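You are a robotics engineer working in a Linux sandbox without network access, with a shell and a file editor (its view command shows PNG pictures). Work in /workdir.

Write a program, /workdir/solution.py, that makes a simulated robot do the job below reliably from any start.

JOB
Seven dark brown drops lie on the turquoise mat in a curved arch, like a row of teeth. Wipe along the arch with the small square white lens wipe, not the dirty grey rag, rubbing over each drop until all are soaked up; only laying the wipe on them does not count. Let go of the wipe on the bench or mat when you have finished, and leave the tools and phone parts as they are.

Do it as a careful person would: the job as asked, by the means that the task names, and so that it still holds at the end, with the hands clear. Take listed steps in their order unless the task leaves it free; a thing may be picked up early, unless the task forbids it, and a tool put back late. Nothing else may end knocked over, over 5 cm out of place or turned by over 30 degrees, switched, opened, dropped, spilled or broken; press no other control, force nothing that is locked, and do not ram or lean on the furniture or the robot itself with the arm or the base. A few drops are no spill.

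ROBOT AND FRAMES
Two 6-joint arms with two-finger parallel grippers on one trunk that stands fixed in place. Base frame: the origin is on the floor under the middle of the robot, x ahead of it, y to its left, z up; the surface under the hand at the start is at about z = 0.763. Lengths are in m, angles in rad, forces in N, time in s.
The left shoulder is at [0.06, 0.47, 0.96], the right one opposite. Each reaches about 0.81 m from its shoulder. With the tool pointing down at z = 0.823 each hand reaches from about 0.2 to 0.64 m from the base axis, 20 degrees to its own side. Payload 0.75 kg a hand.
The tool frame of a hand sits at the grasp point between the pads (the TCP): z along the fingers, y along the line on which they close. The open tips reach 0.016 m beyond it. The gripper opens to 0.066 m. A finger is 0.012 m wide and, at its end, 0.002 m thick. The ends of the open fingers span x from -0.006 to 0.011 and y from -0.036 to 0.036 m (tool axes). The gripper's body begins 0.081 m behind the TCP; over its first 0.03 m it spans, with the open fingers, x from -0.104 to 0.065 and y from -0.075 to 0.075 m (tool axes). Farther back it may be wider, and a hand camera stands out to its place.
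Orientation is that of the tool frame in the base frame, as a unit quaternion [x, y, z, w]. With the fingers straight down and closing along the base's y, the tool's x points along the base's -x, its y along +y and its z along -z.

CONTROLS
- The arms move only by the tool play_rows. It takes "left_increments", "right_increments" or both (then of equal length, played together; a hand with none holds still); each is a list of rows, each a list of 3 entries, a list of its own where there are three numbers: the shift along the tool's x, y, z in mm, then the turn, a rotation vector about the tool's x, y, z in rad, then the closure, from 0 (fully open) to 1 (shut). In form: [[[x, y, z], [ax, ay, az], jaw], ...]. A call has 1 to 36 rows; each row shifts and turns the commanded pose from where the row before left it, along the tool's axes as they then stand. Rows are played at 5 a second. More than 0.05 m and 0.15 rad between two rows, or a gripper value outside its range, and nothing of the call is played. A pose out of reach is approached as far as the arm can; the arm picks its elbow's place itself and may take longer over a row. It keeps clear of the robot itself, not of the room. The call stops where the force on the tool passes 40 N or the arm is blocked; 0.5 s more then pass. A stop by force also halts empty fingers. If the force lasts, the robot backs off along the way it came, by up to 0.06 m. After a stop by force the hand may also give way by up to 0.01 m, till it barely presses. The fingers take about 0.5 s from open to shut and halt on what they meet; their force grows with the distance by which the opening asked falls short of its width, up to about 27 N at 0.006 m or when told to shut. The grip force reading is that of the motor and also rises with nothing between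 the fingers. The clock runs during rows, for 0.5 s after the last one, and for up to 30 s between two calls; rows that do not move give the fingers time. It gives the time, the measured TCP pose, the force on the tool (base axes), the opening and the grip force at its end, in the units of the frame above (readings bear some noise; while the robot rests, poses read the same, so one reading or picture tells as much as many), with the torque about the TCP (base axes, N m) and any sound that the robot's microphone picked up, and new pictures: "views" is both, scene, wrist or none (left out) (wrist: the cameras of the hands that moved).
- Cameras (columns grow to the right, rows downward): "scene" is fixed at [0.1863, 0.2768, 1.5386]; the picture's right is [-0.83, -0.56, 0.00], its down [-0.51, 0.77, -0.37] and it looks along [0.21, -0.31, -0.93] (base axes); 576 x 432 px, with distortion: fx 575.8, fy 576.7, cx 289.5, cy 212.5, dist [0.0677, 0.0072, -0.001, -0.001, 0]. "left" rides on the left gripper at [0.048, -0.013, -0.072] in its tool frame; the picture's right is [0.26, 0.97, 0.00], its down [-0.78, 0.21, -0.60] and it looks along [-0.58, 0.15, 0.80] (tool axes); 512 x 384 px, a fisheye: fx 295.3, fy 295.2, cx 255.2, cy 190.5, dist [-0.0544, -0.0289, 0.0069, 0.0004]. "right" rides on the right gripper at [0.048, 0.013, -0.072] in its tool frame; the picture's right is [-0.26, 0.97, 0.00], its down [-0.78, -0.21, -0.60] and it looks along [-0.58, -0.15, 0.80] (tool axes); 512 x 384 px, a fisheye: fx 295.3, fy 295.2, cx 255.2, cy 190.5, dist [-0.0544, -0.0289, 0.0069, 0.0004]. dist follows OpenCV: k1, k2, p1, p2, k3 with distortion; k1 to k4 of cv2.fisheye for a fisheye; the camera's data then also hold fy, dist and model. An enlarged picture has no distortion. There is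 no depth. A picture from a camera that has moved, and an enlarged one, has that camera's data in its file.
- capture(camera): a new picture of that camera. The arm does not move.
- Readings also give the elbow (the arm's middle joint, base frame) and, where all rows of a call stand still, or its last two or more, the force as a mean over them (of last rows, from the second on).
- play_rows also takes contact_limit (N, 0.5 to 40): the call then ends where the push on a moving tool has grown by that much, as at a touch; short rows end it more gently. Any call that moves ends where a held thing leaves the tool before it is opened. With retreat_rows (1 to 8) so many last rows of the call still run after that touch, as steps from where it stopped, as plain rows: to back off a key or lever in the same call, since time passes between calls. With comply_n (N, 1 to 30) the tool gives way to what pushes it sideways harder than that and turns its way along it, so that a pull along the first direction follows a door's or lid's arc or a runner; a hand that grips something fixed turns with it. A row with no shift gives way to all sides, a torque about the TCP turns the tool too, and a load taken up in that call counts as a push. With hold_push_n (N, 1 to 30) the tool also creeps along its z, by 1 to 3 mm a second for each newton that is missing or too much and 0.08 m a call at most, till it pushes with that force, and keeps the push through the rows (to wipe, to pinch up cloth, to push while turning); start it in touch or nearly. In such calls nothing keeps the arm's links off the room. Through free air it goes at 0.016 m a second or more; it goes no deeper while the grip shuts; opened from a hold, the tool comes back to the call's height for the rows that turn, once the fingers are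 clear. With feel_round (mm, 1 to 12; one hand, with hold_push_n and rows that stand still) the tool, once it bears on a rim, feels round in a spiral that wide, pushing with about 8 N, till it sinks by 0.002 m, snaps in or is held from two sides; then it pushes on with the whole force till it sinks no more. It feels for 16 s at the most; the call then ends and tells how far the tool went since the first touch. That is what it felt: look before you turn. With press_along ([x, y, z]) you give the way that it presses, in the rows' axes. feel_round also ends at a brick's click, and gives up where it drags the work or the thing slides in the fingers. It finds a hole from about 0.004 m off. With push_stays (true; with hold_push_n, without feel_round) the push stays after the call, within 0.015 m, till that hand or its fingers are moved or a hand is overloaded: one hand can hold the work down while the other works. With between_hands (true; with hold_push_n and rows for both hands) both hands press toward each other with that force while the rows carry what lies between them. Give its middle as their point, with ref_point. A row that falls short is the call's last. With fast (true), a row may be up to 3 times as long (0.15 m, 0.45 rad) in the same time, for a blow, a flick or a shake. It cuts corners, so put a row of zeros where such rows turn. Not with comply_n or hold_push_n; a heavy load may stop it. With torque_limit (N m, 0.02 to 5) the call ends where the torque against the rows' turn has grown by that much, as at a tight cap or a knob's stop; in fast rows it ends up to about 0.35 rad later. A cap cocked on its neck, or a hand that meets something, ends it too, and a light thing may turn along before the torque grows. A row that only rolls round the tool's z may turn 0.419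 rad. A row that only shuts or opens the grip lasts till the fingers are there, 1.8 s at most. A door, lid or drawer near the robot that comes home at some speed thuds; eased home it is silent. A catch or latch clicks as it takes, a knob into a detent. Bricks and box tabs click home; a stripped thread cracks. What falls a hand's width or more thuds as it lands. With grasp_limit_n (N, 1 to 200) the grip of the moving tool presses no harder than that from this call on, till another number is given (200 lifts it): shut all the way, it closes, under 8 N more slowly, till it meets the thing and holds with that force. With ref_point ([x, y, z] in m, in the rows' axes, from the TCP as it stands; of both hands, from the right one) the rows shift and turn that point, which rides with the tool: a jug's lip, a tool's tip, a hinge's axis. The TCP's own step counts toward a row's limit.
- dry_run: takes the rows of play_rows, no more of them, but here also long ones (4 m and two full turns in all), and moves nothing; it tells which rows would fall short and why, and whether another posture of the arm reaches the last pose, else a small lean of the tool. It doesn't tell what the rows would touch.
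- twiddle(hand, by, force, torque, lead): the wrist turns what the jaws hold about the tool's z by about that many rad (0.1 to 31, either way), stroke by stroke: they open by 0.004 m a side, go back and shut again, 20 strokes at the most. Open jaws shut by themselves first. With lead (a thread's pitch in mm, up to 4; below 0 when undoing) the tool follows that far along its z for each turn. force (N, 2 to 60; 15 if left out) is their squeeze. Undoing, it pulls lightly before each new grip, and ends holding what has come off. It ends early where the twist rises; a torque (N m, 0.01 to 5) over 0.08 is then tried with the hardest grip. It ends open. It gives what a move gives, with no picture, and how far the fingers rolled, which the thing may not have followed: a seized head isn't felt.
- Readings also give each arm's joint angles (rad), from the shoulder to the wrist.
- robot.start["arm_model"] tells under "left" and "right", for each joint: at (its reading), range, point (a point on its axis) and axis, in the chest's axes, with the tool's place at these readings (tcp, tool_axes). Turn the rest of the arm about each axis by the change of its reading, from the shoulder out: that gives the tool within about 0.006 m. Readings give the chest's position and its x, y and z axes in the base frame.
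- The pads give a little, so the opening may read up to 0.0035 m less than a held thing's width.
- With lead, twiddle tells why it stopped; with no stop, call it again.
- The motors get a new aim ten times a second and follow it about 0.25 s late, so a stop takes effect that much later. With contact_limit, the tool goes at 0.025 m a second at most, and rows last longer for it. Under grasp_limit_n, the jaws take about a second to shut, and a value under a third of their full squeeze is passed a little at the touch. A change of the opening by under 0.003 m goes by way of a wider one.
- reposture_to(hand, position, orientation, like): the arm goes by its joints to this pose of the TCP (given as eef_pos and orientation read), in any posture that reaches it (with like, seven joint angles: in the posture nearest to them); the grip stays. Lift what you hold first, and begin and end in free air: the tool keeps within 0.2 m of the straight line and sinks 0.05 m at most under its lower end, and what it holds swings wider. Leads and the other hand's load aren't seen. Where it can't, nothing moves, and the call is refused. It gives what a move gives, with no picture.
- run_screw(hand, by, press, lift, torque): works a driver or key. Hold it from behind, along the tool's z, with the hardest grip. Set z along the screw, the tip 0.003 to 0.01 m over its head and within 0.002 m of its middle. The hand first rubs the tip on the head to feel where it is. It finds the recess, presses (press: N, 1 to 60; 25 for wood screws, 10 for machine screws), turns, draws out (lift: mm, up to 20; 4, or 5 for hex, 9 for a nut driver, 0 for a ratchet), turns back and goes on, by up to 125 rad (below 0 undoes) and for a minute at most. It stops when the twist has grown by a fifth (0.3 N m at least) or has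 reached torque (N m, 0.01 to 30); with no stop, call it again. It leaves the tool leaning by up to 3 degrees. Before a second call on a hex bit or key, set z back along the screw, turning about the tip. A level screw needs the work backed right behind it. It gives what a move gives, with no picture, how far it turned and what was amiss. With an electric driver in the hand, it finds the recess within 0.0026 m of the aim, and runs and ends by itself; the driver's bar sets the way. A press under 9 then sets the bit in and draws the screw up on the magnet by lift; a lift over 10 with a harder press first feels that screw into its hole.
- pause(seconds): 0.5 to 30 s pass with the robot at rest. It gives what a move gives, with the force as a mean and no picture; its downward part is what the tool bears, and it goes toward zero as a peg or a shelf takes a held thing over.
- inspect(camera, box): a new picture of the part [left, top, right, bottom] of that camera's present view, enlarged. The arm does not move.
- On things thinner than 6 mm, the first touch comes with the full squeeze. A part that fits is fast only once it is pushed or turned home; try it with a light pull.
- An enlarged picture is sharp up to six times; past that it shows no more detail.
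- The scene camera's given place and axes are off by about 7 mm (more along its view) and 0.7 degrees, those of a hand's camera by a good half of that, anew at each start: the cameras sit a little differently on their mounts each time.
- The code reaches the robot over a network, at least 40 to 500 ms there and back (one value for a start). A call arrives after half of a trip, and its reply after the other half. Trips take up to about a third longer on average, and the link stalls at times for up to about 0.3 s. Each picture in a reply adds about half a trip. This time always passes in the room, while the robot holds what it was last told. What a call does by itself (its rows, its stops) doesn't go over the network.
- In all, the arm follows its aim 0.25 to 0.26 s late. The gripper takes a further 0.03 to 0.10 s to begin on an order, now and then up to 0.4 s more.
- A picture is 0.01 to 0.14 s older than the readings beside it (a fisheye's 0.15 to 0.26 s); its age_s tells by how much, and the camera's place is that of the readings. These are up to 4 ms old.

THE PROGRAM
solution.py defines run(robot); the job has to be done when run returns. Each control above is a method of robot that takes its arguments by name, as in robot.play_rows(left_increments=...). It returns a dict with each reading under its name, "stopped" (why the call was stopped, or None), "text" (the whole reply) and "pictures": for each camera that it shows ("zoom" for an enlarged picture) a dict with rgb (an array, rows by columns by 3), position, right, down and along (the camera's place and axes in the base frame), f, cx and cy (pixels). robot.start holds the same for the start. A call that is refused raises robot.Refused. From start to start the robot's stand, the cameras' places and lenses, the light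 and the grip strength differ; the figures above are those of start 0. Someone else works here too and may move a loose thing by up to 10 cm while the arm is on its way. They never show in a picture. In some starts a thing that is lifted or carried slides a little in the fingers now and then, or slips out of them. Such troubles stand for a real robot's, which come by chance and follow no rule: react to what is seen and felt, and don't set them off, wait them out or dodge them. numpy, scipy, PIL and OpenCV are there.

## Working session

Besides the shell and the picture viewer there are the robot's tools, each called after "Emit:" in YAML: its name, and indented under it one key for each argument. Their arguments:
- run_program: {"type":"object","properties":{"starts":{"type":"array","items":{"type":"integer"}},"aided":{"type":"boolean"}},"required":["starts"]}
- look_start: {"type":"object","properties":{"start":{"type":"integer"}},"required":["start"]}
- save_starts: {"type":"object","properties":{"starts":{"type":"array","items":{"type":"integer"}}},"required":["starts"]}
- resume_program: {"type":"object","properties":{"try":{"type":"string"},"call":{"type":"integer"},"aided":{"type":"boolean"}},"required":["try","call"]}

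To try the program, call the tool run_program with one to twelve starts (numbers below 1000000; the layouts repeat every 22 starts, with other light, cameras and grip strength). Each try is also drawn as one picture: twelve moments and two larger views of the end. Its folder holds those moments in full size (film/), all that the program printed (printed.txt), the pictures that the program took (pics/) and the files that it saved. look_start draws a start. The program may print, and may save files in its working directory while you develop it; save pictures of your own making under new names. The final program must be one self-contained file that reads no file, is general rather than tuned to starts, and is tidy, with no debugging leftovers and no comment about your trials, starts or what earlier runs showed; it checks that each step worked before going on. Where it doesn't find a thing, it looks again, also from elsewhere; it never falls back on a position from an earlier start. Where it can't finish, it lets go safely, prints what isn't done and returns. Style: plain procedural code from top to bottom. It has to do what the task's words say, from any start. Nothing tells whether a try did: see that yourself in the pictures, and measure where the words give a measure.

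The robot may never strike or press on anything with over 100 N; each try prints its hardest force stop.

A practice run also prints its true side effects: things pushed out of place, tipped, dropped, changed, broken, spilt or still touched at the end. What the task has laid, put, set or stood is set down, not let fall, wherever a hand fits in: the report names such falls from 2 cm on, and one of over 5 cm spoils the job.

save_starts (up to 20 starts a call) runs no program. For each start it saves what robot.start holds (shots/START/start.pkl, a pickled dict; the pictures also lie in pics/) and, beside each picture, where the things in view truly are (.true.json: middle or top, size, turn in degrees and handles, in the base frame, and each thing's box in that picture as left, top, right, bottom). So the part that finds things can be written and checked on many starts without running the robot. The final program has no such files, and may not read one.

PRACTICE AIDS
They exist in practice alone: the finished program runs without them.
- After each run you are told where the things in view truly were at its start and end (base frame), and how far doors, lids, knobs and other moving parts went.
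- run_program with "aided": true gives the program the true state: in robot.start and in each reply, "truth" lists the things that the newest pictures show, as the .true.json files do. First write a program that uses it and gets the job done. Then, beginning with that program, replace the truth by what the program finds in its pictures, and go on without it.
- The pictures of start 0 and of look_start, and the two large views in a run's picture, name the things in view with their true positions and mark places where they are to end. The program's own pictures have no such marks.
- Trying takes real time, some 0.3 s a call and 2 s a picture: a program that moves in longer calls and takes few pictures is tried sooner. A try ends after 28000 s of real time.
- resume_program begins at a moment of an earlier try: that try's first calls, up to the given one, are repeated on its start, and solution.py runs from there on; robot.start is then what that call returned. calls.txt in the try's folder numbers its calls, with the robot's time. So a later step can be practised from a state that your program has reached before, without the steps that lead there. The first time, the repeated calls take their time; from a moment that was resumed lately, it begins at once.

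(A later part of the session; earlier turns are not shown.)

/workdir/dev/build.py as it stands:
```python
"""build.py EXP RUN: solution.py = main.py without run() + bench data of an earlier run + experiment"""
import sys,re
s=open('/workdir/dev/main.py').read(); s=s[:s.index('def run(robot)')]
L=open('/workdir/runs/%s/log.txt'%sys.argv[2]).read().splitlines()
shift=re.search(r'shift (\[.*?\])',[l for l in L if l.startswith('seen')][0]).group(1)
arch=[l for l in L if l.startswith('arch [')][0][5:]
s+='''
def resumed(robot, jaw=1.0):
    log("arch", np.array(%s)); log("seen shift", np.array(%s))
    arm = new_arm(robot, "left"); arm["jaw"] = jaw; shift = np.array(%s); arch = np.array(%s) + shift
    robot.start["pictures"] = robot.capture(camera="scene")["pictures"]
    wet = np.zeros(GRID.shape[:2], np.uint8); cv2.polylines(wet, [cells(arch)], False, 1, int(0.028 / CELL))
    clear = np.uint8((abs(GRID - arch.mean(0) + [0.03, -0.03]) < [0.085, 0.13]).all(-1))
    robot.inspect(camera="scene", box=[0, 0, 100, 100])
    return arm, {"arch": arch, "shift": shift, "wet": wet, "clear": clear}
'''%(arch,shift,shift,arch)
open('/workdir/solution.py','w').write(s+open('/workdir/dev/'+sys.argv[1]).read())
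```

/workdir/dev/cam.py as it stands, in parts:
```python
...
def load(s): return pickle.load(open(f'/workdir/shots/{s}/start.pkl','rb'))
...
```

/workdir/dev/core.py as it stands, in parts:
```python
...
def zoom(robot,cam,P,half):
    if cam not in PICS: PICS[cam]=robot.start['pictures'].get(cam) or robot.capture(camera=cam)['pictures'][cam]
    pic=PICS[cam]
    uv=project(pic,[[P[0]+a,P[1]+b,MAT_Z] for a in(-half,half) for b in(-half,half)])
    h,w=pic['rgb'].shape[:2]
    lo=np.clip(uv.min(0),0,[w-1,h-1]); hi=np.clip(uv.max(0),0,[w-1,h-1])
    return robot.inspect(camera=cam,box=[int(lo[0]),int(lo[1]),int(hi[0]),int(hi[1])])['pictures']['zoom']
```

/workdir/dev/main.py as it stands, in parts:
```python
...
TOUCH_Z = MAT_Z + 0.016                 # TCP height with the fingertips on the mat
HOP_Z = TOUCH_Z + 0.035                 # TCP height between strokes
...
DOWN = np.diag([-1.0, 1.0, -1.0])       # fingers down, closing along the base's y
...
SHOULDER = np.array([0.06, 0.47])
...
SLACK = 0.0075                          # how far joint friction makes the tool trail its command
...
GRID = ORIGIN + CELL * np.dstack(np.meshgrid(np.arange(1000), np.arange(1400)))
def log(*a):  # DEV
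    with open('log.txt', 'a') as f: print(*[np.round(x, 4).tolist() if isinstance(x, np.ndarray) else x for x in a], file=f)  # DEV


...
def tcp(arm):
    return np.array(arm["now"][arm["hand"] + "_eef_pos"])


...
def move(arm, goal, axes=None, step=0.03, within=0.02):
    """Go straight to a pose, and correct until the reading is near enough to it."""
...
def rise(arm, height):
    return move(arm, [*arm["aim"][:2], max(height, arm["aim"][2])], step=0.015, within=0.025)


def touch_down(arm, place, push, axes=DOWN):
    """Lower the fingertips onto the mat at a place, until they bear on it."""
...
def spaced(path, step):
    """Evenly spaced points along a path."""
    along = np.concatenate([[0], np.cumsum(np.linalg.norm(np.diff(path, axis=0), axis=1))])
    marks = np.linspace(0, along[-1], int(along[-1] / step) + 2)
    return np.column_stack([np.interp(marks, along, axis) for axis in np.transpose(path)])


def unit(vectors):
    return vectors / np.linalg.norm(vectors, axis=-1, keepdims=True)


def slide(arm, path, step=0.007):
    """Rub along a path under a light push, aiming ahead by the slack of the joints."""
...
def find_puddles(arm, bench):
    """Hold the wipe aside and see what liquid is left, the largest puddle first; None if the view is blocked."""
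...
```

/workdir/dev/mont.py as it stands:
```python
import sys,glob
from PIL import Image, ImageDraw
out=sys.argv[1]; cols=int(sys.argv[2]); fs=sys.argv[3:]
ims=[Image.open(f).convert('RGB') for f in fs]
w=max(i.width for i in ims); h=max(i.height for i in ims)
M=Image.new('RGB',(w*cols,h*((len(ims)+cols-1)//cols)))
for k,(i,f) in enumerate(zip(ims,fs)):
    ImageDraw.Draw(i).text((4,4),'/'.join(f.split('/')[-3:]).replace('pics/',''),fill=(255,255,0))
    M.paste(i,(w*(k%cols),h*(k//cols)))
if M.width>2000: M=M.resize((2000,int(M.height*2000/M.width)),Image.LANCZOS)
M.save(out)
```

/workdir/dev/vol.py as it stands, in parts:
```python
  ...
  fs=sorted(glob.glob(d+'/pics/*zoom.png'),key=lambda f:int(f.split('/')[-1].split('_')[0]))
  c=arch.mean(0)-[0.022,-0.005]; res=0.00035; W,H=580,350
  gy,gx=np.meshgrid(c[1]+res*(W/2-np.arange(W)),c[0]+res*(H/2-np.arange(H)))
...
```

View /tmp/m.png

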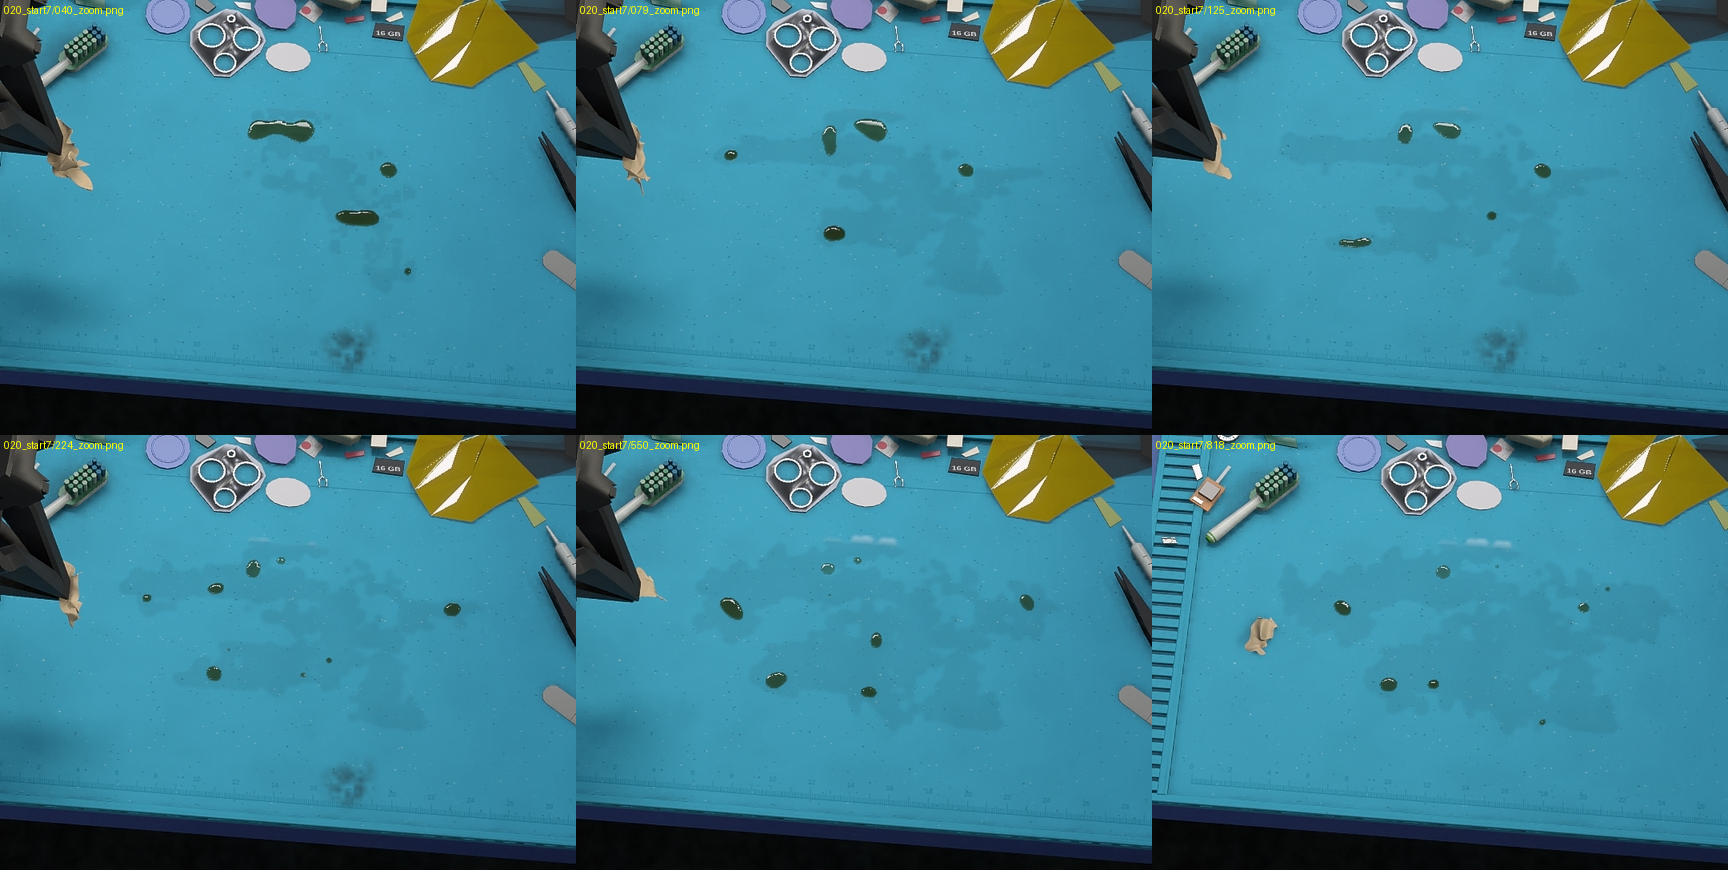

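```bash
cd /workdir; cat > dev/tint.py <<'E'
import sys,glob,numpy as np,cv2
from PIL import Image
for d in sys.argv[1:]:
  for f in sorted(glob.glob(d+'/pics/*zoom.png'),key=lambda f:int(f.split('/')[-1].split('_')[0])):
    im=np.array(Image.open(f).convert('RGB')).astype(float)
    if im.shape[1]<570: continue
    s=im[100:260,20:130]; R,G,B=s.transpose(2,0,1)
    m=cv2.erode(((R>G)&(G>B)&(R>120)&(B>0.45*R)&(R>1.15*B)).astype(np.uint8),np.ones((3,3)))>0
    if m.sum()<20: continue
    p=s[m]; top=p[p[:,0]>np.percentile(p[:,0],50)]
    mat=np.median(im[280:320,150:220].reshape(-1,3),0)
    print(f[5:],m.sum(),np.median(top,0),'B/R %.3f G/R %.3f'%(np.median(top[:,2]/top[:,0]),np.median(top[:,1]/top[:,0])),mat)
E
python dev/tint.py runs/020_start7 runs/021_start7 runs/023_start7
```

```text
020_start7/pics/040_zoom.png 479 [192. 171. 138.] B/R 0.711 G/R 0.884 [ 61. 152. 179.]
020_start7/pics/079_zoom.png 270 [186. 165. 133.] B/R 0.715 G/R 0.885 [ 61. 152. 179.]
020_start7/pics/125_zoom.png 253 [191. 171. 139.] B/R 0.725 G/R 0.892 [ 61. 152. 179.]
020_start7/pics/171_zoom.png 197 [178.5 161.  130. ] B/R 0.725 G/R 0.895 [ 61. 152. 179.]
020_start7/pics/224_zoom.png 272 [191. 169. 138.] B/R 0.721 G/R 0.888 [ 61. 152. 179.]
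020_start7/pics/287_zoom.png 104 [193. 172. 140.] B/R 0.725 G/R 0.894 [ 61. 152. 179.]
020_start7/pics/335_zoom.png 83 [196. 174. 140.] B/R 0.720 G/R 0.889 [ 61. 152. 179.]
020_start7/pics/371_zoom.png 128 [190. 171. 139.] B/R 0.733 G/R 0.900 [ 61. 152. 179.]
020_start7/pics/411_zoom.png 365 [192. 171. 139.] B/R 0.723 G/R 0.891 [ 61. 152. 179.]
020_start7/pics/455_zoom.png 193 [197. 175. 142.] B/R 0.720 G/R 0.888 [ 61. 152. 179.]
020_start7/pics/503_zoom.png 228 [197. 176. 142.] B/R 0.722 G/R 0.893 [ 61. 152. 179.]
020_start7/pics/550_zoom.png 215 [198. 175. 142.] B/R 0.714 G/R 0.888 [ 61. 152. 179.]
020_start7/pics/597_zoom.png 236 [196. 175. 141.] B/R 0.716 G/R 0.891 [ 61. 152. 179.]
020_start7/pics/646_zoom.png 218 [190. 169. 138.] B/R 0.727 G/R 0.888 [ 61. 152. 179.]
020_start7/pics/697_zoom.png 283 [200. 177. 142.] B/R 0.712 G/R 0.887 [ 61. 152. 179.]
020_start7/pics/747_zoom.png 159 [167.5 151.  121.5] B/R 0.725 G/R 0.900 [ 61. 152. 179.]
020_start7/pics/802_zoom.png 245 [197. 175. 142.] B/R 0.716 G/R 0.889 [ 61. 152. 179.]
020_start7/pics/818_zoom.png 366 [186. 166. 136.] B/R 0.729 G/R 0.892 [ 61. 153. 180.]
021_start7/pics/045_zoom.png 556 [195. 172. 139.] B/R 0.710 G/R 0.883 [ 63. 156. 183.]
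021_start7/pics/074_zoom.png 183 [181.5 160.5 130. ] B/R 0.718 G/R 0.886 [ 61. 152. 179.]
021_start7/pics/099_zoom.png 203 [181.  161.  129.5] B/R 0.713 G/R 0.885 [ 61. 152. 179.]
021_start7/pics/121_zoom.png 149 [178. 158. 128.] B/R 0.716 G/R 0.886 [ 61. 152. 179.]
021_start7/pics/126_zoom.png 149 [178. 160. 128.] B/R 0.716 G/R 0.889 [ 61. 152. 179.]
023_start7/pics/046_zoom.png 539 [191.  172.5 142. ] B/R 0.738 G/R 0.904 [ 62. 155. 182.]
023_start7/pics/073_zoom.png 233 [179. 162. 132.] B/R 0.738 G/R 0.906 [ 63. 157. 184.]
023_start7/pics/098_zoom.png 360 [191. 173. 141.] B/R 0.738 G/R 0.902 [ 63. 157. 184.]
023_start7/pics/103_zoom.png 380 [188. 170. 139.] B/R 0.739 G/R 0.904 [ 63. 157. 184.]
```

```bash
cd /workdir; sed -i 's/res=0.00035; W,H=580,350/res=0.00035; W,H=640,420/; s/c=arch.mean(0)-\[0.022,-0.005\]/c=arch.mean(0)-[0.030,-0.005]/' dev/vol.py
cat > dev/x4.py <<'E'
def run(robot):
    arm, bench = resumed(robot)
    bench["wet"] = bench["wet"] | (bench["clear"] & np.uint8(np.linalg.norm(GRID - bench["arch"].mean(0) + [0.03, 0], axis=2) < 0.07))
    P = find_puddles(arm, bench)
    for (middle, area), way, step in ((P[1], np.array([0.0, 1.0]), 0.03), (P[0], np.array([0.0, 1.0]), 0.015), (P[2], np.array([-1.0, 0.0]), 0.03)):
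        start = middle + [0.008, 0] - 0.03 * way
        if way[0]: start = middle + [0.025, 0]
        rise(arm, HOP_Z); touch_down(arm, start, 2)
        slide(arm, np.array([start, start + 0.11 * way]), step)
        find_puddles(arm, bench)
    robot.pause(seconds=30); find_puddles(arm, bench)
E
python dev/build.py x4.py 020_start7
```

```text
(no output)
```

Emit:
resume_program:
  try: "020_start7"
  call: 30

```text
start 7: the program ran to its end; ended at 155 s after 38 calls; force stops 0; side effects: wipe is still touched; picture: runs/024_start7/film.png
truly, at the start (base frame, m): lens wipe middle [0.34, 0.24, 0.764], its own corners [[0.315, 0.292, 0.767], [0.293, 0.206, 0.763], [0.365, 0.189, 0.764], [0.386, 0.274, 0.766]], 100% lying open; steel spatula middle [0.308, -0.054, 0.765], turned 54.0 degrees; black tweezers arm middle [0.346, -0.049, 0.767], turned to 3.0 degrees (shut 3.0, open 0.0); black tweezers middle [0.353, -0.045, 0.764], turned 29.0 degrees; glue syringe plunger middle [0.367, -0.058, 0.766], slid to 0.0 (shut 0.0, open 0.019); laminator lid middle [0.386, 0.602, 0.861], turned to -0.0 degrees (shut 0.0, open 100.0); glue syringe middle [0.399, -0.039, 0.766], turned -150.0 degrees; glue crumb middle [0.297, -0.119, 0.764], turned -90.0 degrees; new screen middle [0.393, 0.38, 0.769], turned -178.0 degrees; steel spudger middle [0.392, -0.08, 0.766], turned 23.0 degrees; open phone frame middle [0.385, 0.378, 0.765], turned 179.0 degrees; backlight panel middle [0.377, 0.375, 0.761], turned -177.0 degrees; spray pump middle [0.585, 0.427, 0.924], slid to -0.0 (shut 0.0, open 0.006); flux syringe plunger middle [0.337, -0.14, 0.766], slid to 0.0 (shut 0.0, open 0.019); tape wad middle [0.291, 0.442, 0.761], turned -90.0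 degrees; flux syringe middle [0.374, -0.129, 0.766], turned -164.0 degrees
truly, at the end (base frame, m): lens wipe middle [0.337, 0.23, 0.84], its own corners [[0.337, 0.221, 0.837], [0.339, 0.23, 0.845], [0.345, 0.227, 0.839], [0.332, 0.235, 0.836]], 7% lying open; toothbrush head middle [0.423, 0.244, 0.769], turned -43.0 degrees; charging port flex middle [0.434, 0.266, 0.766], turned -118.0 degrees; film tab middle [0.347, 0.336, 0.76], turned -90.0 degrees; circuit strip middle [0.466, 0.233, 0.763], turned -90.0 degrees; round pry pick middle [0.463, 0.188, 0.764], turned -90.0 degrees; camera bezel middle [0.447, 0.154, 0.764], turned -90.0 degrees; backlight panel middle [0.377, 0.375, 0.761], turned -177.0 degrees; open phone frame middle [0.385, 0.378, 0.765], turned 179.0 degrees; new screen middle [0.393, 0.38, 0.769], turned -178.0 degrees; plastic shim middle [0.47, 0.168, 0.764], turned -90.0 degrees; antenna strip middle [0.489, 0.2, 0.763], turned -90.0 degrees; warranty label middle [0.496, 0.234, 0.763], turned -90.0 degrees; earthing clip middle [0.496, 0.216, 0.766], turned -90.0 degrees; plastic disc middle [0.441, 0.12, 0.763], turned -90.0 degrees; connector cover middle [0.499, 0.249, 0.763], turned -90.0 degrees
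truly, parts that move: black tweezers arm turns from 3 (shut) to 0 (open) degrees: 3 at the start, 3 to 3 on the way, 3 at the end; glue syringe plunger slides from 0 (shut) to 19 (open) mm: 0 at the start, 0 to 0 on the way, 0 at the end; laminator lid turns from 0 (shut) to 100 (open) degrees: -0 at the start, -0 to -0 on the way, -0 at the end; spray pump slides from 0 (shut) to 6 (open) mm: -0 at the start, -0 to -0 on the way, -0 at the end; flux syringe plunger slides from 0 (shut) to 19 (open) mm: 0 at the start, 0 to 0 on the way, 0 at the end
```

```bash
cd /workdir; R=runs/024_start7; grep -E "SURVEY|slide" $R/log.txt; python dev/mont.py /tmp/m.png 3 $(ls $R/pics/*zoom.png | tail -5); python dev/vol.py $R | cut -c1-200
```

```text
SURVEY t 77.2 area 559 [(341, 0.399, 0.122), (159, 0.352, 0.081), (54, 0.38, 0.065), (5, 0.324, 0.054)]
slide miss [-2.0, 3.0] bias [0.0, 0.0]
SURVEY t 92.0 area 563 [(342, 0.399, 0.122), (170, 0.351, 0.078), (46, 0.381, 0.065), (4, 0.324, 0.054)]
slide miss [-1.0, 5.0] bias [0.0, 0.0]
SURVEY t 105.9 area 592 [(370, 0.398, 0.124), (170, 0.351, 0.078), (47, 0.381, 0.065), (5, 0.324, 0.054)]
slide miss [-8.0, -2.0] bias [0.0, 0.0]
SURVEY t 120.7 area 589 [(380, 0.398, 0.124), (169, 0.342, 0.076), (36, 0.38, 0.065), (4, 0.324, 0.054)]
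SURVEY t 154.3 area 591 [(380, 0.398, 0.124), (170, 0.342, 0.076), (36, 0.38, 0.065), (4, 0.324, 0.054)]
024_start7/pics/046_zoom.png film 4024 [0.942 0.941 0.941] area 456 aOD 392 [(258, 0.63, 0.46, 0.29), (149, 0.58, 0.36, 0.19), (49, 0.64, 0.45, 0.27)]
024_start7/pics/059_zoom.png film 4604 [0.941 0.939 0.939] area 456 aOD 398 [(260, 0.62, 0.45, 0.28), (156, 0.57, 0.36, 0.19), (40, 0.65, 0.46, 0.28)]
024_start7/pics/070_zoom.png film 4831 [0.941 0.939 0.939] area 434 aOD 380 [(235, 0.61, 0.45, 0.28), (156, 0.57, 0.36, 0.19), (43, 0.65, 0.46, 0.28)]
024_start7/pics/082_zoom.png film 5036 [0.942 0.94  0.94 ] area 426 aOD 363 [(244, 0.61, 0.45, 0.29), (150, 0.6, 0.38, 0.2), (32, 0.67, 0.49, 0.32)]
024_start7/pics/087_zoom.png film 4979 [0.941 0.939 0.94 ] area 429 aOD 365 [(247, 0.61, 0.45, 0.29), (149, 0.6, 0.38, 0.2), (33, 0.67, 0.49, 0.31)]
```

View /tmp/m.png

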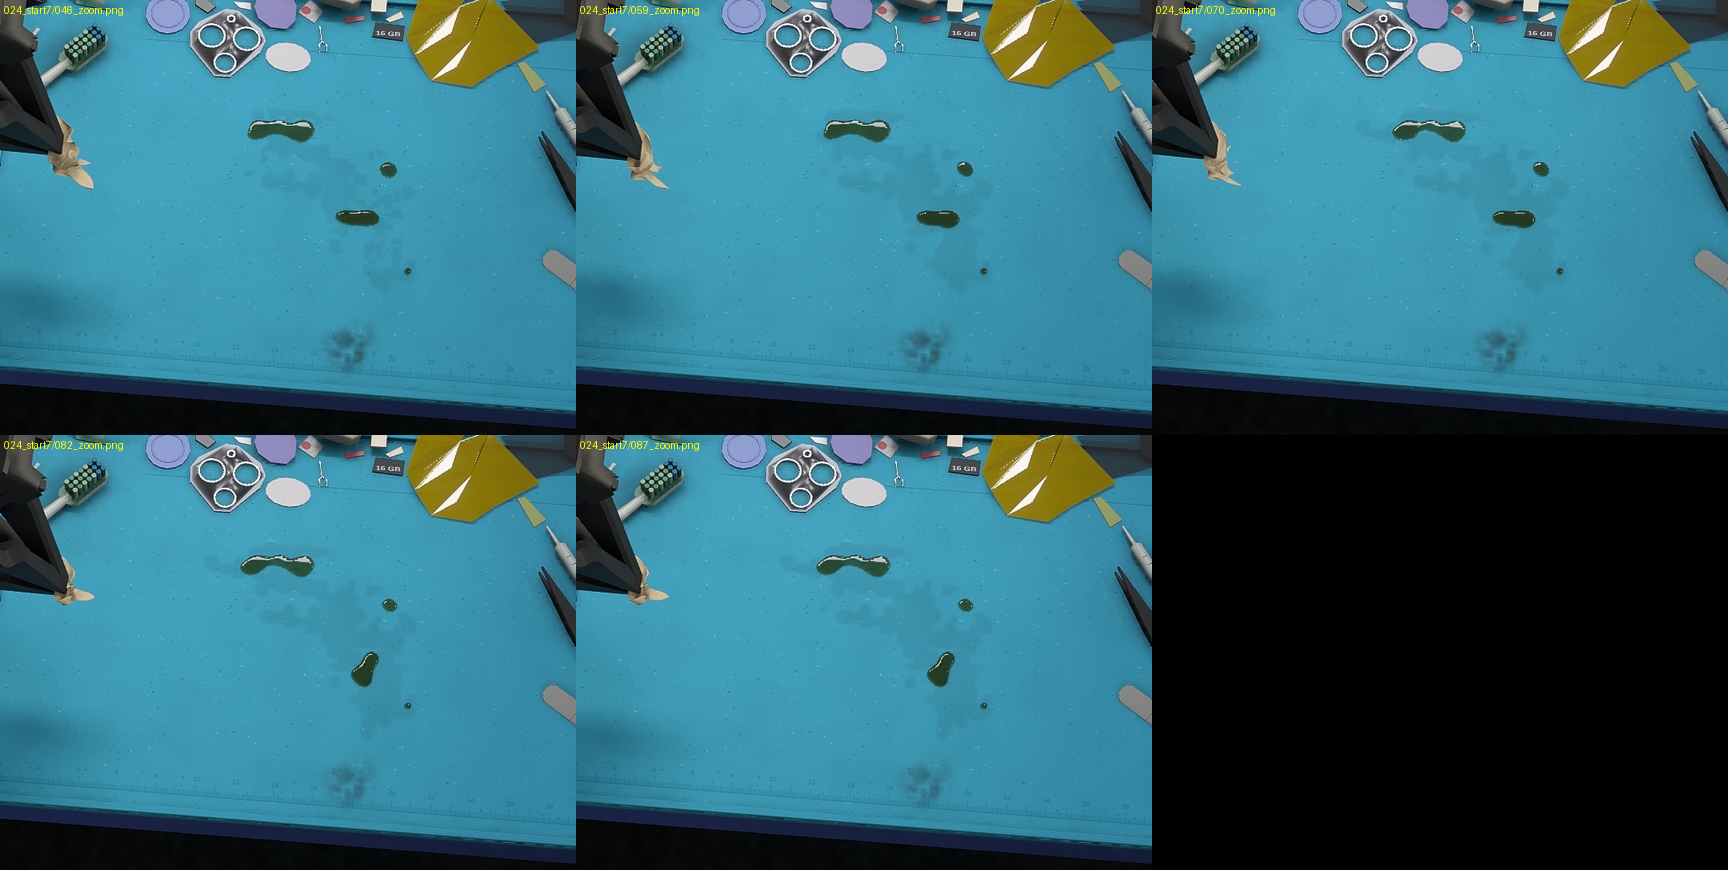

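```bash
cd /workdir; python - <<'E'
import pickle
s=pickle.load(open('shots/7/start.pkl','rb'))
m=s['arm_model']['left']
print(m if not isinstance(m,dict) else {k:v for k,v in m.items()})
print(s['left_joint angles'])
E
head -32 runs/020_start7/log.txt | cut -c1-170; head -24 runs/020_start7/calls.txt | tr '\n' ';'
```

```text
{'at': [0.07086, -0.05515, 0.0, 1.99264, -0.00052, 1.21475, 0.06894], 'range': [[-3.05433, 3.05433], [-1.81514, 1.22173], [0.0, 0.0], [0.03491, 3.10669], [-3.05433, 3.05433], [-1.8326, 2.19911], [-3.05433, 3.05433]], 'point': [[0.06, 0.47, -0.048], [0.06, 0.47, 0.0], [0.06, 0.47, 0.0], [0.1028, 0.467, 0.3028], [0.289, 0.4537, 0.2311], [0.3821, 0.4471, 0.1953], [0.381, 0.4473, 0.0905]], 'axis': [[0.0, 0.0, -1.0], [0.0708, 0.9975, 0.0], [0.0, 0.0, 0.0], [0.0708, 0.9975, 0.0], [-0.9312, 0.0661, 0.3585], [0.071, 0.9975, 0.0005], [0.0106, -0.0012, 0.9999]], 'slides': [False, False, False, False, False, False, False], 'tcp': [0.3801, 0.4474, -0.0045], 'tool_axes': [[-1.0, 0.0013, 0.0098], [0.0013, 1.0, 0.0012], [-0.0098, 0.0012, -1.0]]}
[0.072, -0.056, 0.0, 1.993, 0.0, 1.215, 0.068]
    9 {} t 2.5 [0.1925, -0.1775, 1.0479] [-3.0, -3.0, 2.0] F [7.3, 13.8, 4.0] open 0.0659 0.1  
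    2 {} t 3.7 [0.3577, 0.4231, 0.9925] [2.0, -3.0, 7.0] F [1.2, 0.8, -8.7] open 0.0659 0.0  
arch [[0.3382, 0.1657], [0.3641, 0.1589], [0.3808, 0.1412], [0.388, 0.1162], [0.381, 0.0926], [0.3636, 0.0729], [0.3383, 0.0669]]
    11 {} t 8.2 [0.3599, 0.1203, 0.9091] [-0.0, -4.0, -0.0] F [-10.5, 13.2, -2.2] open 0.0659 0.0  
    5 {} t 10.0 [0.3634, 0.1158, 0.819] [-4.0, 1.0, -5.0] F [3.4, -3.6, 5.2] open 0.0659 0.2  
seen [[0.3473, 0.1588], [0.3731, 0.1529], [0.3908, 0.1365], [0.3986, 0.1114], [0.3916, 0.0875], [0.3747, 0.0686], [0.3496, 0.0627]] shift [0.0105, -0.0048] from 7
    4 {} t 14.0 [0.3594, 0.1221, 0.8498] [0.0, -6.0, 19.0] F [-0.8, 2.8, -8.0] open 0.0659 0.1  
    5 {} t 15.8 [0.35, 0.2391, 0.8603] [0.0, 2.0, 9.0] F [10.9, -9.9, -2.9] open 0.0659 0.0  
wipe [0.3451, 0.2411] hand camera [0.3463, 0.2421]
    2 {} t 19.1 [0.3545, 0.2368, 0.819] [-5.0, 0.0, -5.0] F [3.5, -1.5, 5.6] open 0.0462 0.0  
    3 {} t 20.5 [0.3537, 0.2371, 0.7861] [-5.0, -0.0, -5.0] F [3.1, -1.4, 5.5] open 0.0462 0.1  
    3 {'hold_push_n': 4} t 21.9 [0.3537, 0.2371, 0.7809] [-5.0, -0.0, 0.0] F [3.4, -2.0, 6.4] open 0.0462 0.2  
    3 {'hold_push_n': 4} t 23.3 [0.3538, 0.237, 0.7806] [-5.0, 0.0, -10.0] F [1.1, -0.4, 12.7] open 0.0466 0.6  
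    3 {} t 29.4 [0.3543, 0.2368, 0.7799] [-5.0, 0.0, -9.0] F [0.4, 2.1, 12.9] open 0.0018 8.2  
    3 {} t 30.8 [0.3474, 0.2421, 0.8059] [2.0, -5.0, 8.0] F [-1.3, 1.1, -9.0] open 0.0017 8.2  
PINCH 0 True 0.0017 8.2
    1 {} t 31.8 [0.3477, 0.242, 0.8064] [1.0, -5.0, 8.0] F [-0.4, 1.6, -9.4] open 0.0017 7.7  
    3 {} t 33.2 [0.3123, 0.1758, 0.8169] [-2.0, -5.0, -3.0] F [-8.8, 11.0, 2.3] open 0.0017 8.0  
    3 {} t 34.6 [0.3144, 0.1718, 0.7874] [-4.0, -1.0, -6.0] F [2.0, -1.9, 4.9] open 0.0017 8.2  
    3 {'hold_push_n': 2} t 36.0 [0.3143, 0.172, 0.7842] [-4.0, -1.0, -3.0] F [0.7, -1.3, 5.3] open 0.0017 8.3  
    3 {'hold_push_n': 2} t 37.4 [0.3143, 0.1719, 0.7815] [-4.0, -1.0, -7.0] F [1.4, -0.1, 5.4] open 0.0017 8.1  
    3 {'hold_push_n': 2} t 38.8 [0.3147, 0.1719, 0.7796] [-5.0, -1.0, -8.0] F [-1.4, 1.1, 9.0] open 0.0017 8.0  
    36 {'hold_push_n': 2} t 46.8 [0.3205, 0.0603, 0.7795] [-21.0, -5.0, -10.0] F [16.8, -9.7, 8.6] open 0.0017 7.8  
slide miss [-11.0, -7.0] bias [-4.0, -3.0]
    36 {'hold_push_n': 2} t 54.8 [0.3107, 0.1671, 0.7799] [-15.0, 2.0, -10.0] F [15.7, -11.1, 9.1] open 0.0017 8.1  
slide miss [-1.0, 4.0] bias [-5.0, -1.0]
    36 {'hold_push_n': 2} t 62.8 [0.3153, 0.055, 0.7796] [-20.0, -5.0, -10.0] F [17.1, -11.1, 7.8] open 0.0017 7.6  
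slide miss [-5.0, -6.0] bias [-7.0, -4.0]
    36 {'hold_push_n': 2} t 70.7 [0.3071, 0.162, 0.7798] [-14.0, 2.0, -10.0] F [15.6, -11.8, 7.9] open 0.0017 7.7  
slide miss [3.0, 5.0] bias [-6.0, -2.0]
arch rubbed True
    3 {} t 72.1 [0.2928, 0.1712, 0.8051] [-0.0, -7.0, 9.0] F [3.8, -4.3, -8.2] open 0.0017 7.6  
1 2.5 s play_rows;2 3.7 s play_rows;3 3.9 s capture;4 4.7 s inspect;5 8.2 s play_rows;6 10.0 s play_rows;7 11.3 s pause;8 11.5 s capture;9 14.0 s play_rows;10 15.8 s play_rows;11 17.1 s pause;12 17.4 s capture;13 19.1 s play_rows;14 20.5 s play_rows;15 21.9 s play_rows;16 23.3 s play_rows;17 29.4 s play_rows;18 30.8 s play_rows;19 31.8 s play_rows;20 33.2 s play_rows;21 34.6 s play_rows;22 36.0 s play_rows;23 37.4 s play_rows;24 38.8 s play_rows;
```

```bash
cd /workdir; cat > dev/x5.py <<'E'
def facing(heading):
    return Rotation.from_rotvec([0, 0, heading + np.pi / 2]).as_matrix() @ DOWN
def play2(arm, points, headings, **options):
    rows = []
    for point, heading in zip(points, headings):
        axes = facing(heading)
        rows.append([(1000 * (point - arm["aim"]) @ arm["axes"]).tolist(), Rotation.from_matrix(arm["axes"].T @ axes).as_rotvec().tolist(), arm["jaw"]])
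        arm["aim"] = np.array(point, dtype=float); arm["axes"] = axes
    arm["now"] = n = arm["robot"].play_rows(left_increments=rows, views="none", **options)
    log("   ", len(rows), "t", n["time"], tcp(arm), ((arm["aim"] - tcp(arm)) * 1000).round(), "F", n["left_force"], "open", n["left_opening"], n["left_joint angles"], n["stopped"])
    if "hold_push_n" in options: arm["aim"][2] = tcp(arm)[2] - 0.01
def glide(arm, path, step=0.0045, shots=True):
    from scipy.ndimage import gaussian_filter1d
    points = spaced(path, step)
    way = unit(gaussian_filter1d(np.gradient(points, axis=0), 2.5, axis=0, mode="nearest"))
    heading = np.unwrap(np.arctan2(way[:, 1], way[:, 0]))
    if heading[0] > 0.6: heading -= 2 * np.pi
    turned = [heading[0]]
    for h in heading[1:]: turned.append(turned[-1] + np.clip(h - turned[-1], -0.14, 0.14))
    outward = unit(points - SHOULDER); aims = points.copy()
    for axis in (outward, outward[:, ::-1] * [-1, 1]):
        aims += SLACK * axis * np.clip(3 * (way * axis).sum(axis=1, keepdims=True), -1, 1)
    rise(arm, HOP_Z)
    now = Rotation.from_matrix(arm["axes"] @ DOWN.T).as_rotvec()[2] - np.pi / 2
    move(arm, [*aims[0] - 0.03 * way[0], HOP_Z], facing((arm.get("heading", -np.pi / 2) + heading[0]) / 2))
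    move(arm, arm["aim"], facing(heading[0]))
    play2(arm, np.linspace(arm["aim"], [*aims[0], TOUCH_Z - 0.004], 6)[1:], [heading[0]] * 5)
    for part in np.array_split(np.arange(1, len(aims)), np.ceil(len(aims) / 36)):
        play2(arm, [[*aims[i], arm["aim"][2]] for i in part], [turned[i] for i in part], hold_push_n=2)
        if shots: arm["robot"].capture(camera="left")
    play2(arm, np.linspace(arm["aim"], [*aims[-1] + 0.015 * way[-1], HOP_Z], 4)[1:], [turned[-1]] * 3)
    move(arm, arm["aim"], facing((turned[-1] - np.pi / 2) / 2)); move(arm, arm["aim"], DOWN)
def run(robot):
    arm, bench = resumed(robot)
    arm["axes"] = DOWN.copy()
    bench["wet"] = bench["wet"] | (bench["clear"] & np.uint8(np.linalg.norm(GRID - bench["arch"].mean(0) + [0.03, 0], axis=2) < 0.07))
    A = bench["arch"] + [0.004, 0]
    for front in (0.05, 0.03):
        t = np.radians([0, 30, 60, 90])[:, None]
        bend = A[-1] + [0.025 - front, 0.025] + 0.025 * np.hstack([-np.sin(t), -np.cos(t)])
        glide(arm, np.array([A[0] - [0.025, 0], *A, *bend, [bend[-1, 0], A[0, 1] + 0.06]]))
        find_puddles(arm, bench); move(arm, arm["aim"], DOWN)
E
python dev/build.py x5.py 020_start7
```

```text
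(no output)
```

Emit:
resume_program:
  try: "020_start7"
  call: 18

```text
start 7: the program ran to its end; ended at 115 s after 36 calls; force stops 0; side effects: wipe is still touched; picture: runs/025_start7/film.png
truly, at the start (base frame, m): lens wipe middle [0.34, 0.24, 0.764], its own corners [[0.315, 0.292, 0.767], [0.293, 0.206, 0.763], [0.365, 0.189, 0.764], [0.386, 0.274, 0.766]], 100% lying open; steel spatula middle [0.308, -0.054, 0.765], turned 54.0 degrees; black tweezers arm middle [0.346, -0.049, 0.767], turned to 3.0 degrees (shut 3.0, open 0.0); black tweezers middle [0.353, -0.045, 0.764], turned 29.0 degrees; glue syringe plunger middle [0.367, -0.058, 0.766], slid to 0.0 (shut 0.0, open 0.019); laminator lid middle [0.386, 0.602, 0.861], turned to -0.0 degrees (shut 0.0, open 100.0); glue syringe middle [0.399, -0.039, 0.766], turned -150.0 degrees; glue crumb middle [0.297, -0.119, 0.764], turned -90.0 degrees; new screen middle [0.393, 0.38, 0.769], turned -178.0 degrees; steel spudger middle [0.392, -0.08, 0.766], turned 23.0 degrees; open phone frame middle [0.385, 0.378, 0.765], turned 179.0 degrees; backlight panel middle [0.377, 0.375, 0.761], turned -177.0 degrees; spray pump middle [0.585, 0.427, 0.924], slid to -0.0 (shut 0.0, open 0.006); flux syringe plunger middle [0.337, -0.14, 0.766], slid to 0.0 (shut 0.0, open 0.019); tape wad middle [0.291, 0.442, 0.761], turned -90.0 degrees; flux syringe middle [0.374, -0.129, 0.766], turned -164.0 degrees
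truly, at the end (base frame, m): lens wipe middle [0.333, 0.25, 0.826], its own corners [[0.322, 0.266, 0.804], [0.325, 0.253, 0.817], [0.348, 0.243, 0.82], [0.339, 0.258, 0.814]], 13% lying open; side key middle [0.397, 0.287, 0.766], turned -90.0 degrees; toothbrush head middle [0.423, 0.244, 0.769], turned -43.0 degrees; charging port flex middle [0.434, 0.266, 0.766], turned -118.0 degrees; film tab middle [0.347, 0.336, 0.76], turned -90.0 degrees; circuit strip middle [0.466, 0.233, 0.763], turned -90.0 degrees; lens ring middle [0.469, 0.263, 0.764], turned -90.0 degrees; backlight panel middle [0.377, 0.375, 0.761], turned -177.0 degrees; round pry pick middle [0.463, 0.188, 0.764], turned -90.0 degrees; open phone frame middle [0.385, 0.378, 0.765], turned 179.0 degrees; new screen middle [0.393, 0.38, 0.769], turned -178.0 degrees; camera bezel middle [0.447, 0.154, 0.764], turned -90.0 degrees; plastic shim middle [0.47, 0.168, 0.764], turned -90.0 degrees; antenna strip middle [0.489, 0.2, 0.763], turned -90.0 degrees; plastic disc middle [0.441, 0.12, 0.763], turned -90.0 degrees; pull tab middle [0.471, 0.147, 0.763], turned -90.0 degrees
truly, parts that move: black tweezers arm turns from 3 (shut) to 0 (open) degrees: 3 at the start, 3 to 3 on the way, 3 at the end; glue syringe plunger slides from 0 (shut) to 19 (open) mm: 0 at the start, 0 to 0 on the way, 0 at the end; laminator lid turns from 0 (shut) to 100 (open) degrees: -0 at the start, -0 to -0 on the way, -0 at the end; spray pump slides from 0 (shut) to 6 (open) mm: -0 at the start, -0 to -0 on the way, -0 at the end; flux syringe plunger slides from 0 (shut) to 19 (open) mm: 0 at the start, 0 to 0 on the way, 0 at the end; hash key slides from 0 (shut) to 1 (open) mm: -0 at the start, -0 to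 -0 on the way, -0 at the end; nine key slides from 0 (shut) to 1 (open) mm: -0 at the start, -0 to -0 on the way, -0 at the end; six key slides from 0 (shut) to 1 (open) mm: -0 at the start, -0 to -0 on the way, -0 at the end
```

```bash
cd /workdir; R=runs/025_start7; cat $R/printed.txt | tail; cut -c1-200 $R/log.txt; python dev/mont.py /tmp/m.png 4 $(ls $R/pics/*.png | tail -8); python dev/vol.py $R | cut -c1-200
```

```text
arch [[0.3382, 0.1657], [0.3641, 0.1589], [0.3808, 0.1412], [0.388, 0.1162], [0.381, 0.0926], [0.3636, 0.0729], [0.3383, 0.0669]]
seen shift [0.0105, -0.0048]
    1  t 32.9 [0.3474, 0.2421, 0.8138] [-0.0, 0.0, 0.0] F [-1.1, 1.7, -8.8] open 0.0018 7.7  
    7  t 35.1 [0.3133, 0.1592, 0.8258] [-5.0, 1.0, -12.0] F [-8.4, 11.7, 1.4] open 0.0018 7.4  
    7  t 37.5 [0.3128, 0.1577, 0.8258] [-5.0, 3.0, -12.0] F [-6.2, 7.3, 2.2] open 0.0018 7.9  
    5 t 39.2 [0.3392, 0.1596, 0.7864] [-1.0, 1.0, -11.0] F [-9.3, 8.8, 4.2] open 0.0018 [0.843, 0.518, 0.0, 1.806, -0.014, 0.827, 2.417] None
    28 t 45.9 [0.4043, 0.0824, 0.7797] [-9.0, -4.0, -5.0] F [-5.3, 12.0, 8.3] open 0.0018 [0.852, 0.801, 0.0, 1.279, -0.023, 1.063, 0.396] None
    28 t 52.8 [0.31, 0.0924, 0.7796] [-5.0, 13.0, -10.0] F [8.6, -20.6, 8.4] open 0.0018 [0.99, 0.602, 0.0, 1.674, -0.012, 0.838, -2.07] None
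    28 t 59.6 [0.3088, 0.2167, 0.7798] [-6.0, 15.0, -10.0] F [6.7, -17.7, 9.4] open 0.0018 [0.798, 0.374, 0.0, 2.114, -0.01, 0.618, -2.337] None
    3 t 61.4 [0.3057, 0.2436, 0.81] [-3.0, 3.0, 4.0] F [7.9, -8.9, -6.7] open 0.0018 [0.75, 0.265, 0.0, 2.15, -0.014, 0.735, -2.381] None
    13  t 64.8 [0.3038, 0.246, 0.8112] [-1.0, 1.0, 3.0] F [4.3, -5.0, -5.5] open 0.0018 8.0  
    13  t 68.3 [0.3041, 0.2465, 0.8116] [-1.0, 0.0, 2.0] F [3.8, -3.7, -4.9] open 0.0018 7.9  
    1  t 69.3 [0.3038, 0.2463, 0.8116] [-1.0, 0.0, 2.0] F [6.0, -7.2, -4.1] open 0.0018 7.6  
    6  t 71.4 [0.3449, 0.2423, 0.8556] [-5.0, 4.0, -7.0] F [0.6, -2.8, 5.1] open 0.0018 7.2  
hidden 0.0
SURVEY t 71.4 area 368 [(131, 0.4, 0.114), (94, 0.33, 0.161), (82, 0.324, 0.118), (48, 0.37, 0.065), (13, 0.399, 0.138)]
    6  t 74.4 [0.3414, 0.2452, 0.8523] [-1.0, 1.0, -3.0] F [-9.4, 9.3, 0.0] open 0.0018 7.3  
    1  t 75.4 [0.3417, 0.2453, 0.8524] [-1.0, 1.0, -3.0] F [-8.8, 8.7, 0.0] open 0.0018 7.7  
    7  t 77.6 [0.3095, 0.1631, 0.8186] [-1.0, -3.0, -5.0] F [-7.4, 10.6, 2.7] open 0.0018 8.3  
    7  t 79.7 [0.3102, 0.1604, 0.8181] [-2.0, -0.0, -4.0] F [-4.1, 4.5, 4.2] open 0.0018 8.2  
    5 t 81.5 [0.3382, 0.1609, 0.7805] [0.0, -1.0, -5.0] F [-9.8, 9.0, 5.9] open 0.0018 [0.843, 0.525, 0.0, 1.82, -0.016, 0.799, 2.412] None
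    27 t 87.7 [0.4049, 0.0888, 0.7799] [-8.0, -5.0, -5.0] F [-7.7, 14.7, 7.3] open 0.0018 [0.841, 0.787, 0.0, 1.307, -0.017, 1.049, 0.476] None
    27 t 94.3 [0.3282, 0.1019, 0.7798] [-4.0, 14.0, -10.0] F [9.0, -20.2, 8.3] open 0.0018 [0.944, 0.607, 0.0, 1.662, -0.009, 0.845, -2.178] None
    26 t 100.7 [0.3276, 0.2186, 0.7799] [-5.0, 13.0, -10.0] F [7.1, -17.6, 8.0] open 0.0018 [0.757, 0.403, 0.0, 2.056, -0.01, 0.654, -2.382] None
    3 t 102.5 [0.3234, 0.2436, 0.8091] [-1.0, 3.0, 5.0] F [8.0, -9.4, -7.7] open 0.0018 [0.714, 0.302, 0.0, 2.093, -0.009, 0.759, -2.424] None
    13  t 105.9 [0.3223, 0.2474, 0.8102] [0.0, -1.0, 4.0] F [3.1, -4.1, -8.4] open 0.0018 7.6  
    13  t 109.3 [0.3227, 0.2475, 0.8111] [-0.0, -1.0, 3.0] F [7.4, -6.2, -5.9] open 0.0018 7.7  
    1  t 110.3 [0.3229, 0.2477, 0.8112] [-0.0, -1.0, 3.0] F [3.2, -2.2, -6.4] open 0.0018 7.9  
    6  t 112.3 [0.3436, 0.244, 0.8533] [-3.0, 2.0, -4.0] F [3.3, -2.2, 2.6] open 0.0018 7.9  
hidden 0.0
SURVEY t 112.3 area 105 [(62, 0.326, 0.114), (32, 0.329, 0.163), (11, 0.399, 0.111)]
    6  t 115.3 [0.3412, 0.2467, 0.853] [-1.0, -1.0, -4.0] F [-10.2, 7.8, 0.4] open 0.0018 7.7  
025_start7/pics/047_zoom.png film 7928 [0.952 0.947 0.947] area 333 aOD 265 [(112, 0.68, 0.52, 0.36), (82, 0.64, 0.46, 0.29), (74, 0.58, 0.37, 0.2), (44, 0.61, 0.4, 0.22)]
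025_start7/pics/069_zoom.png film 9433 [0.947 0.941 0.94 ] area 113 aOD 96 [(58, 0.57, 0.37, 0.2), (26, 0.68, 0.52, 0.38), (19, 0.64, 0.44, 0.28), (10, 0.7, 0.57, 0.45)]
```

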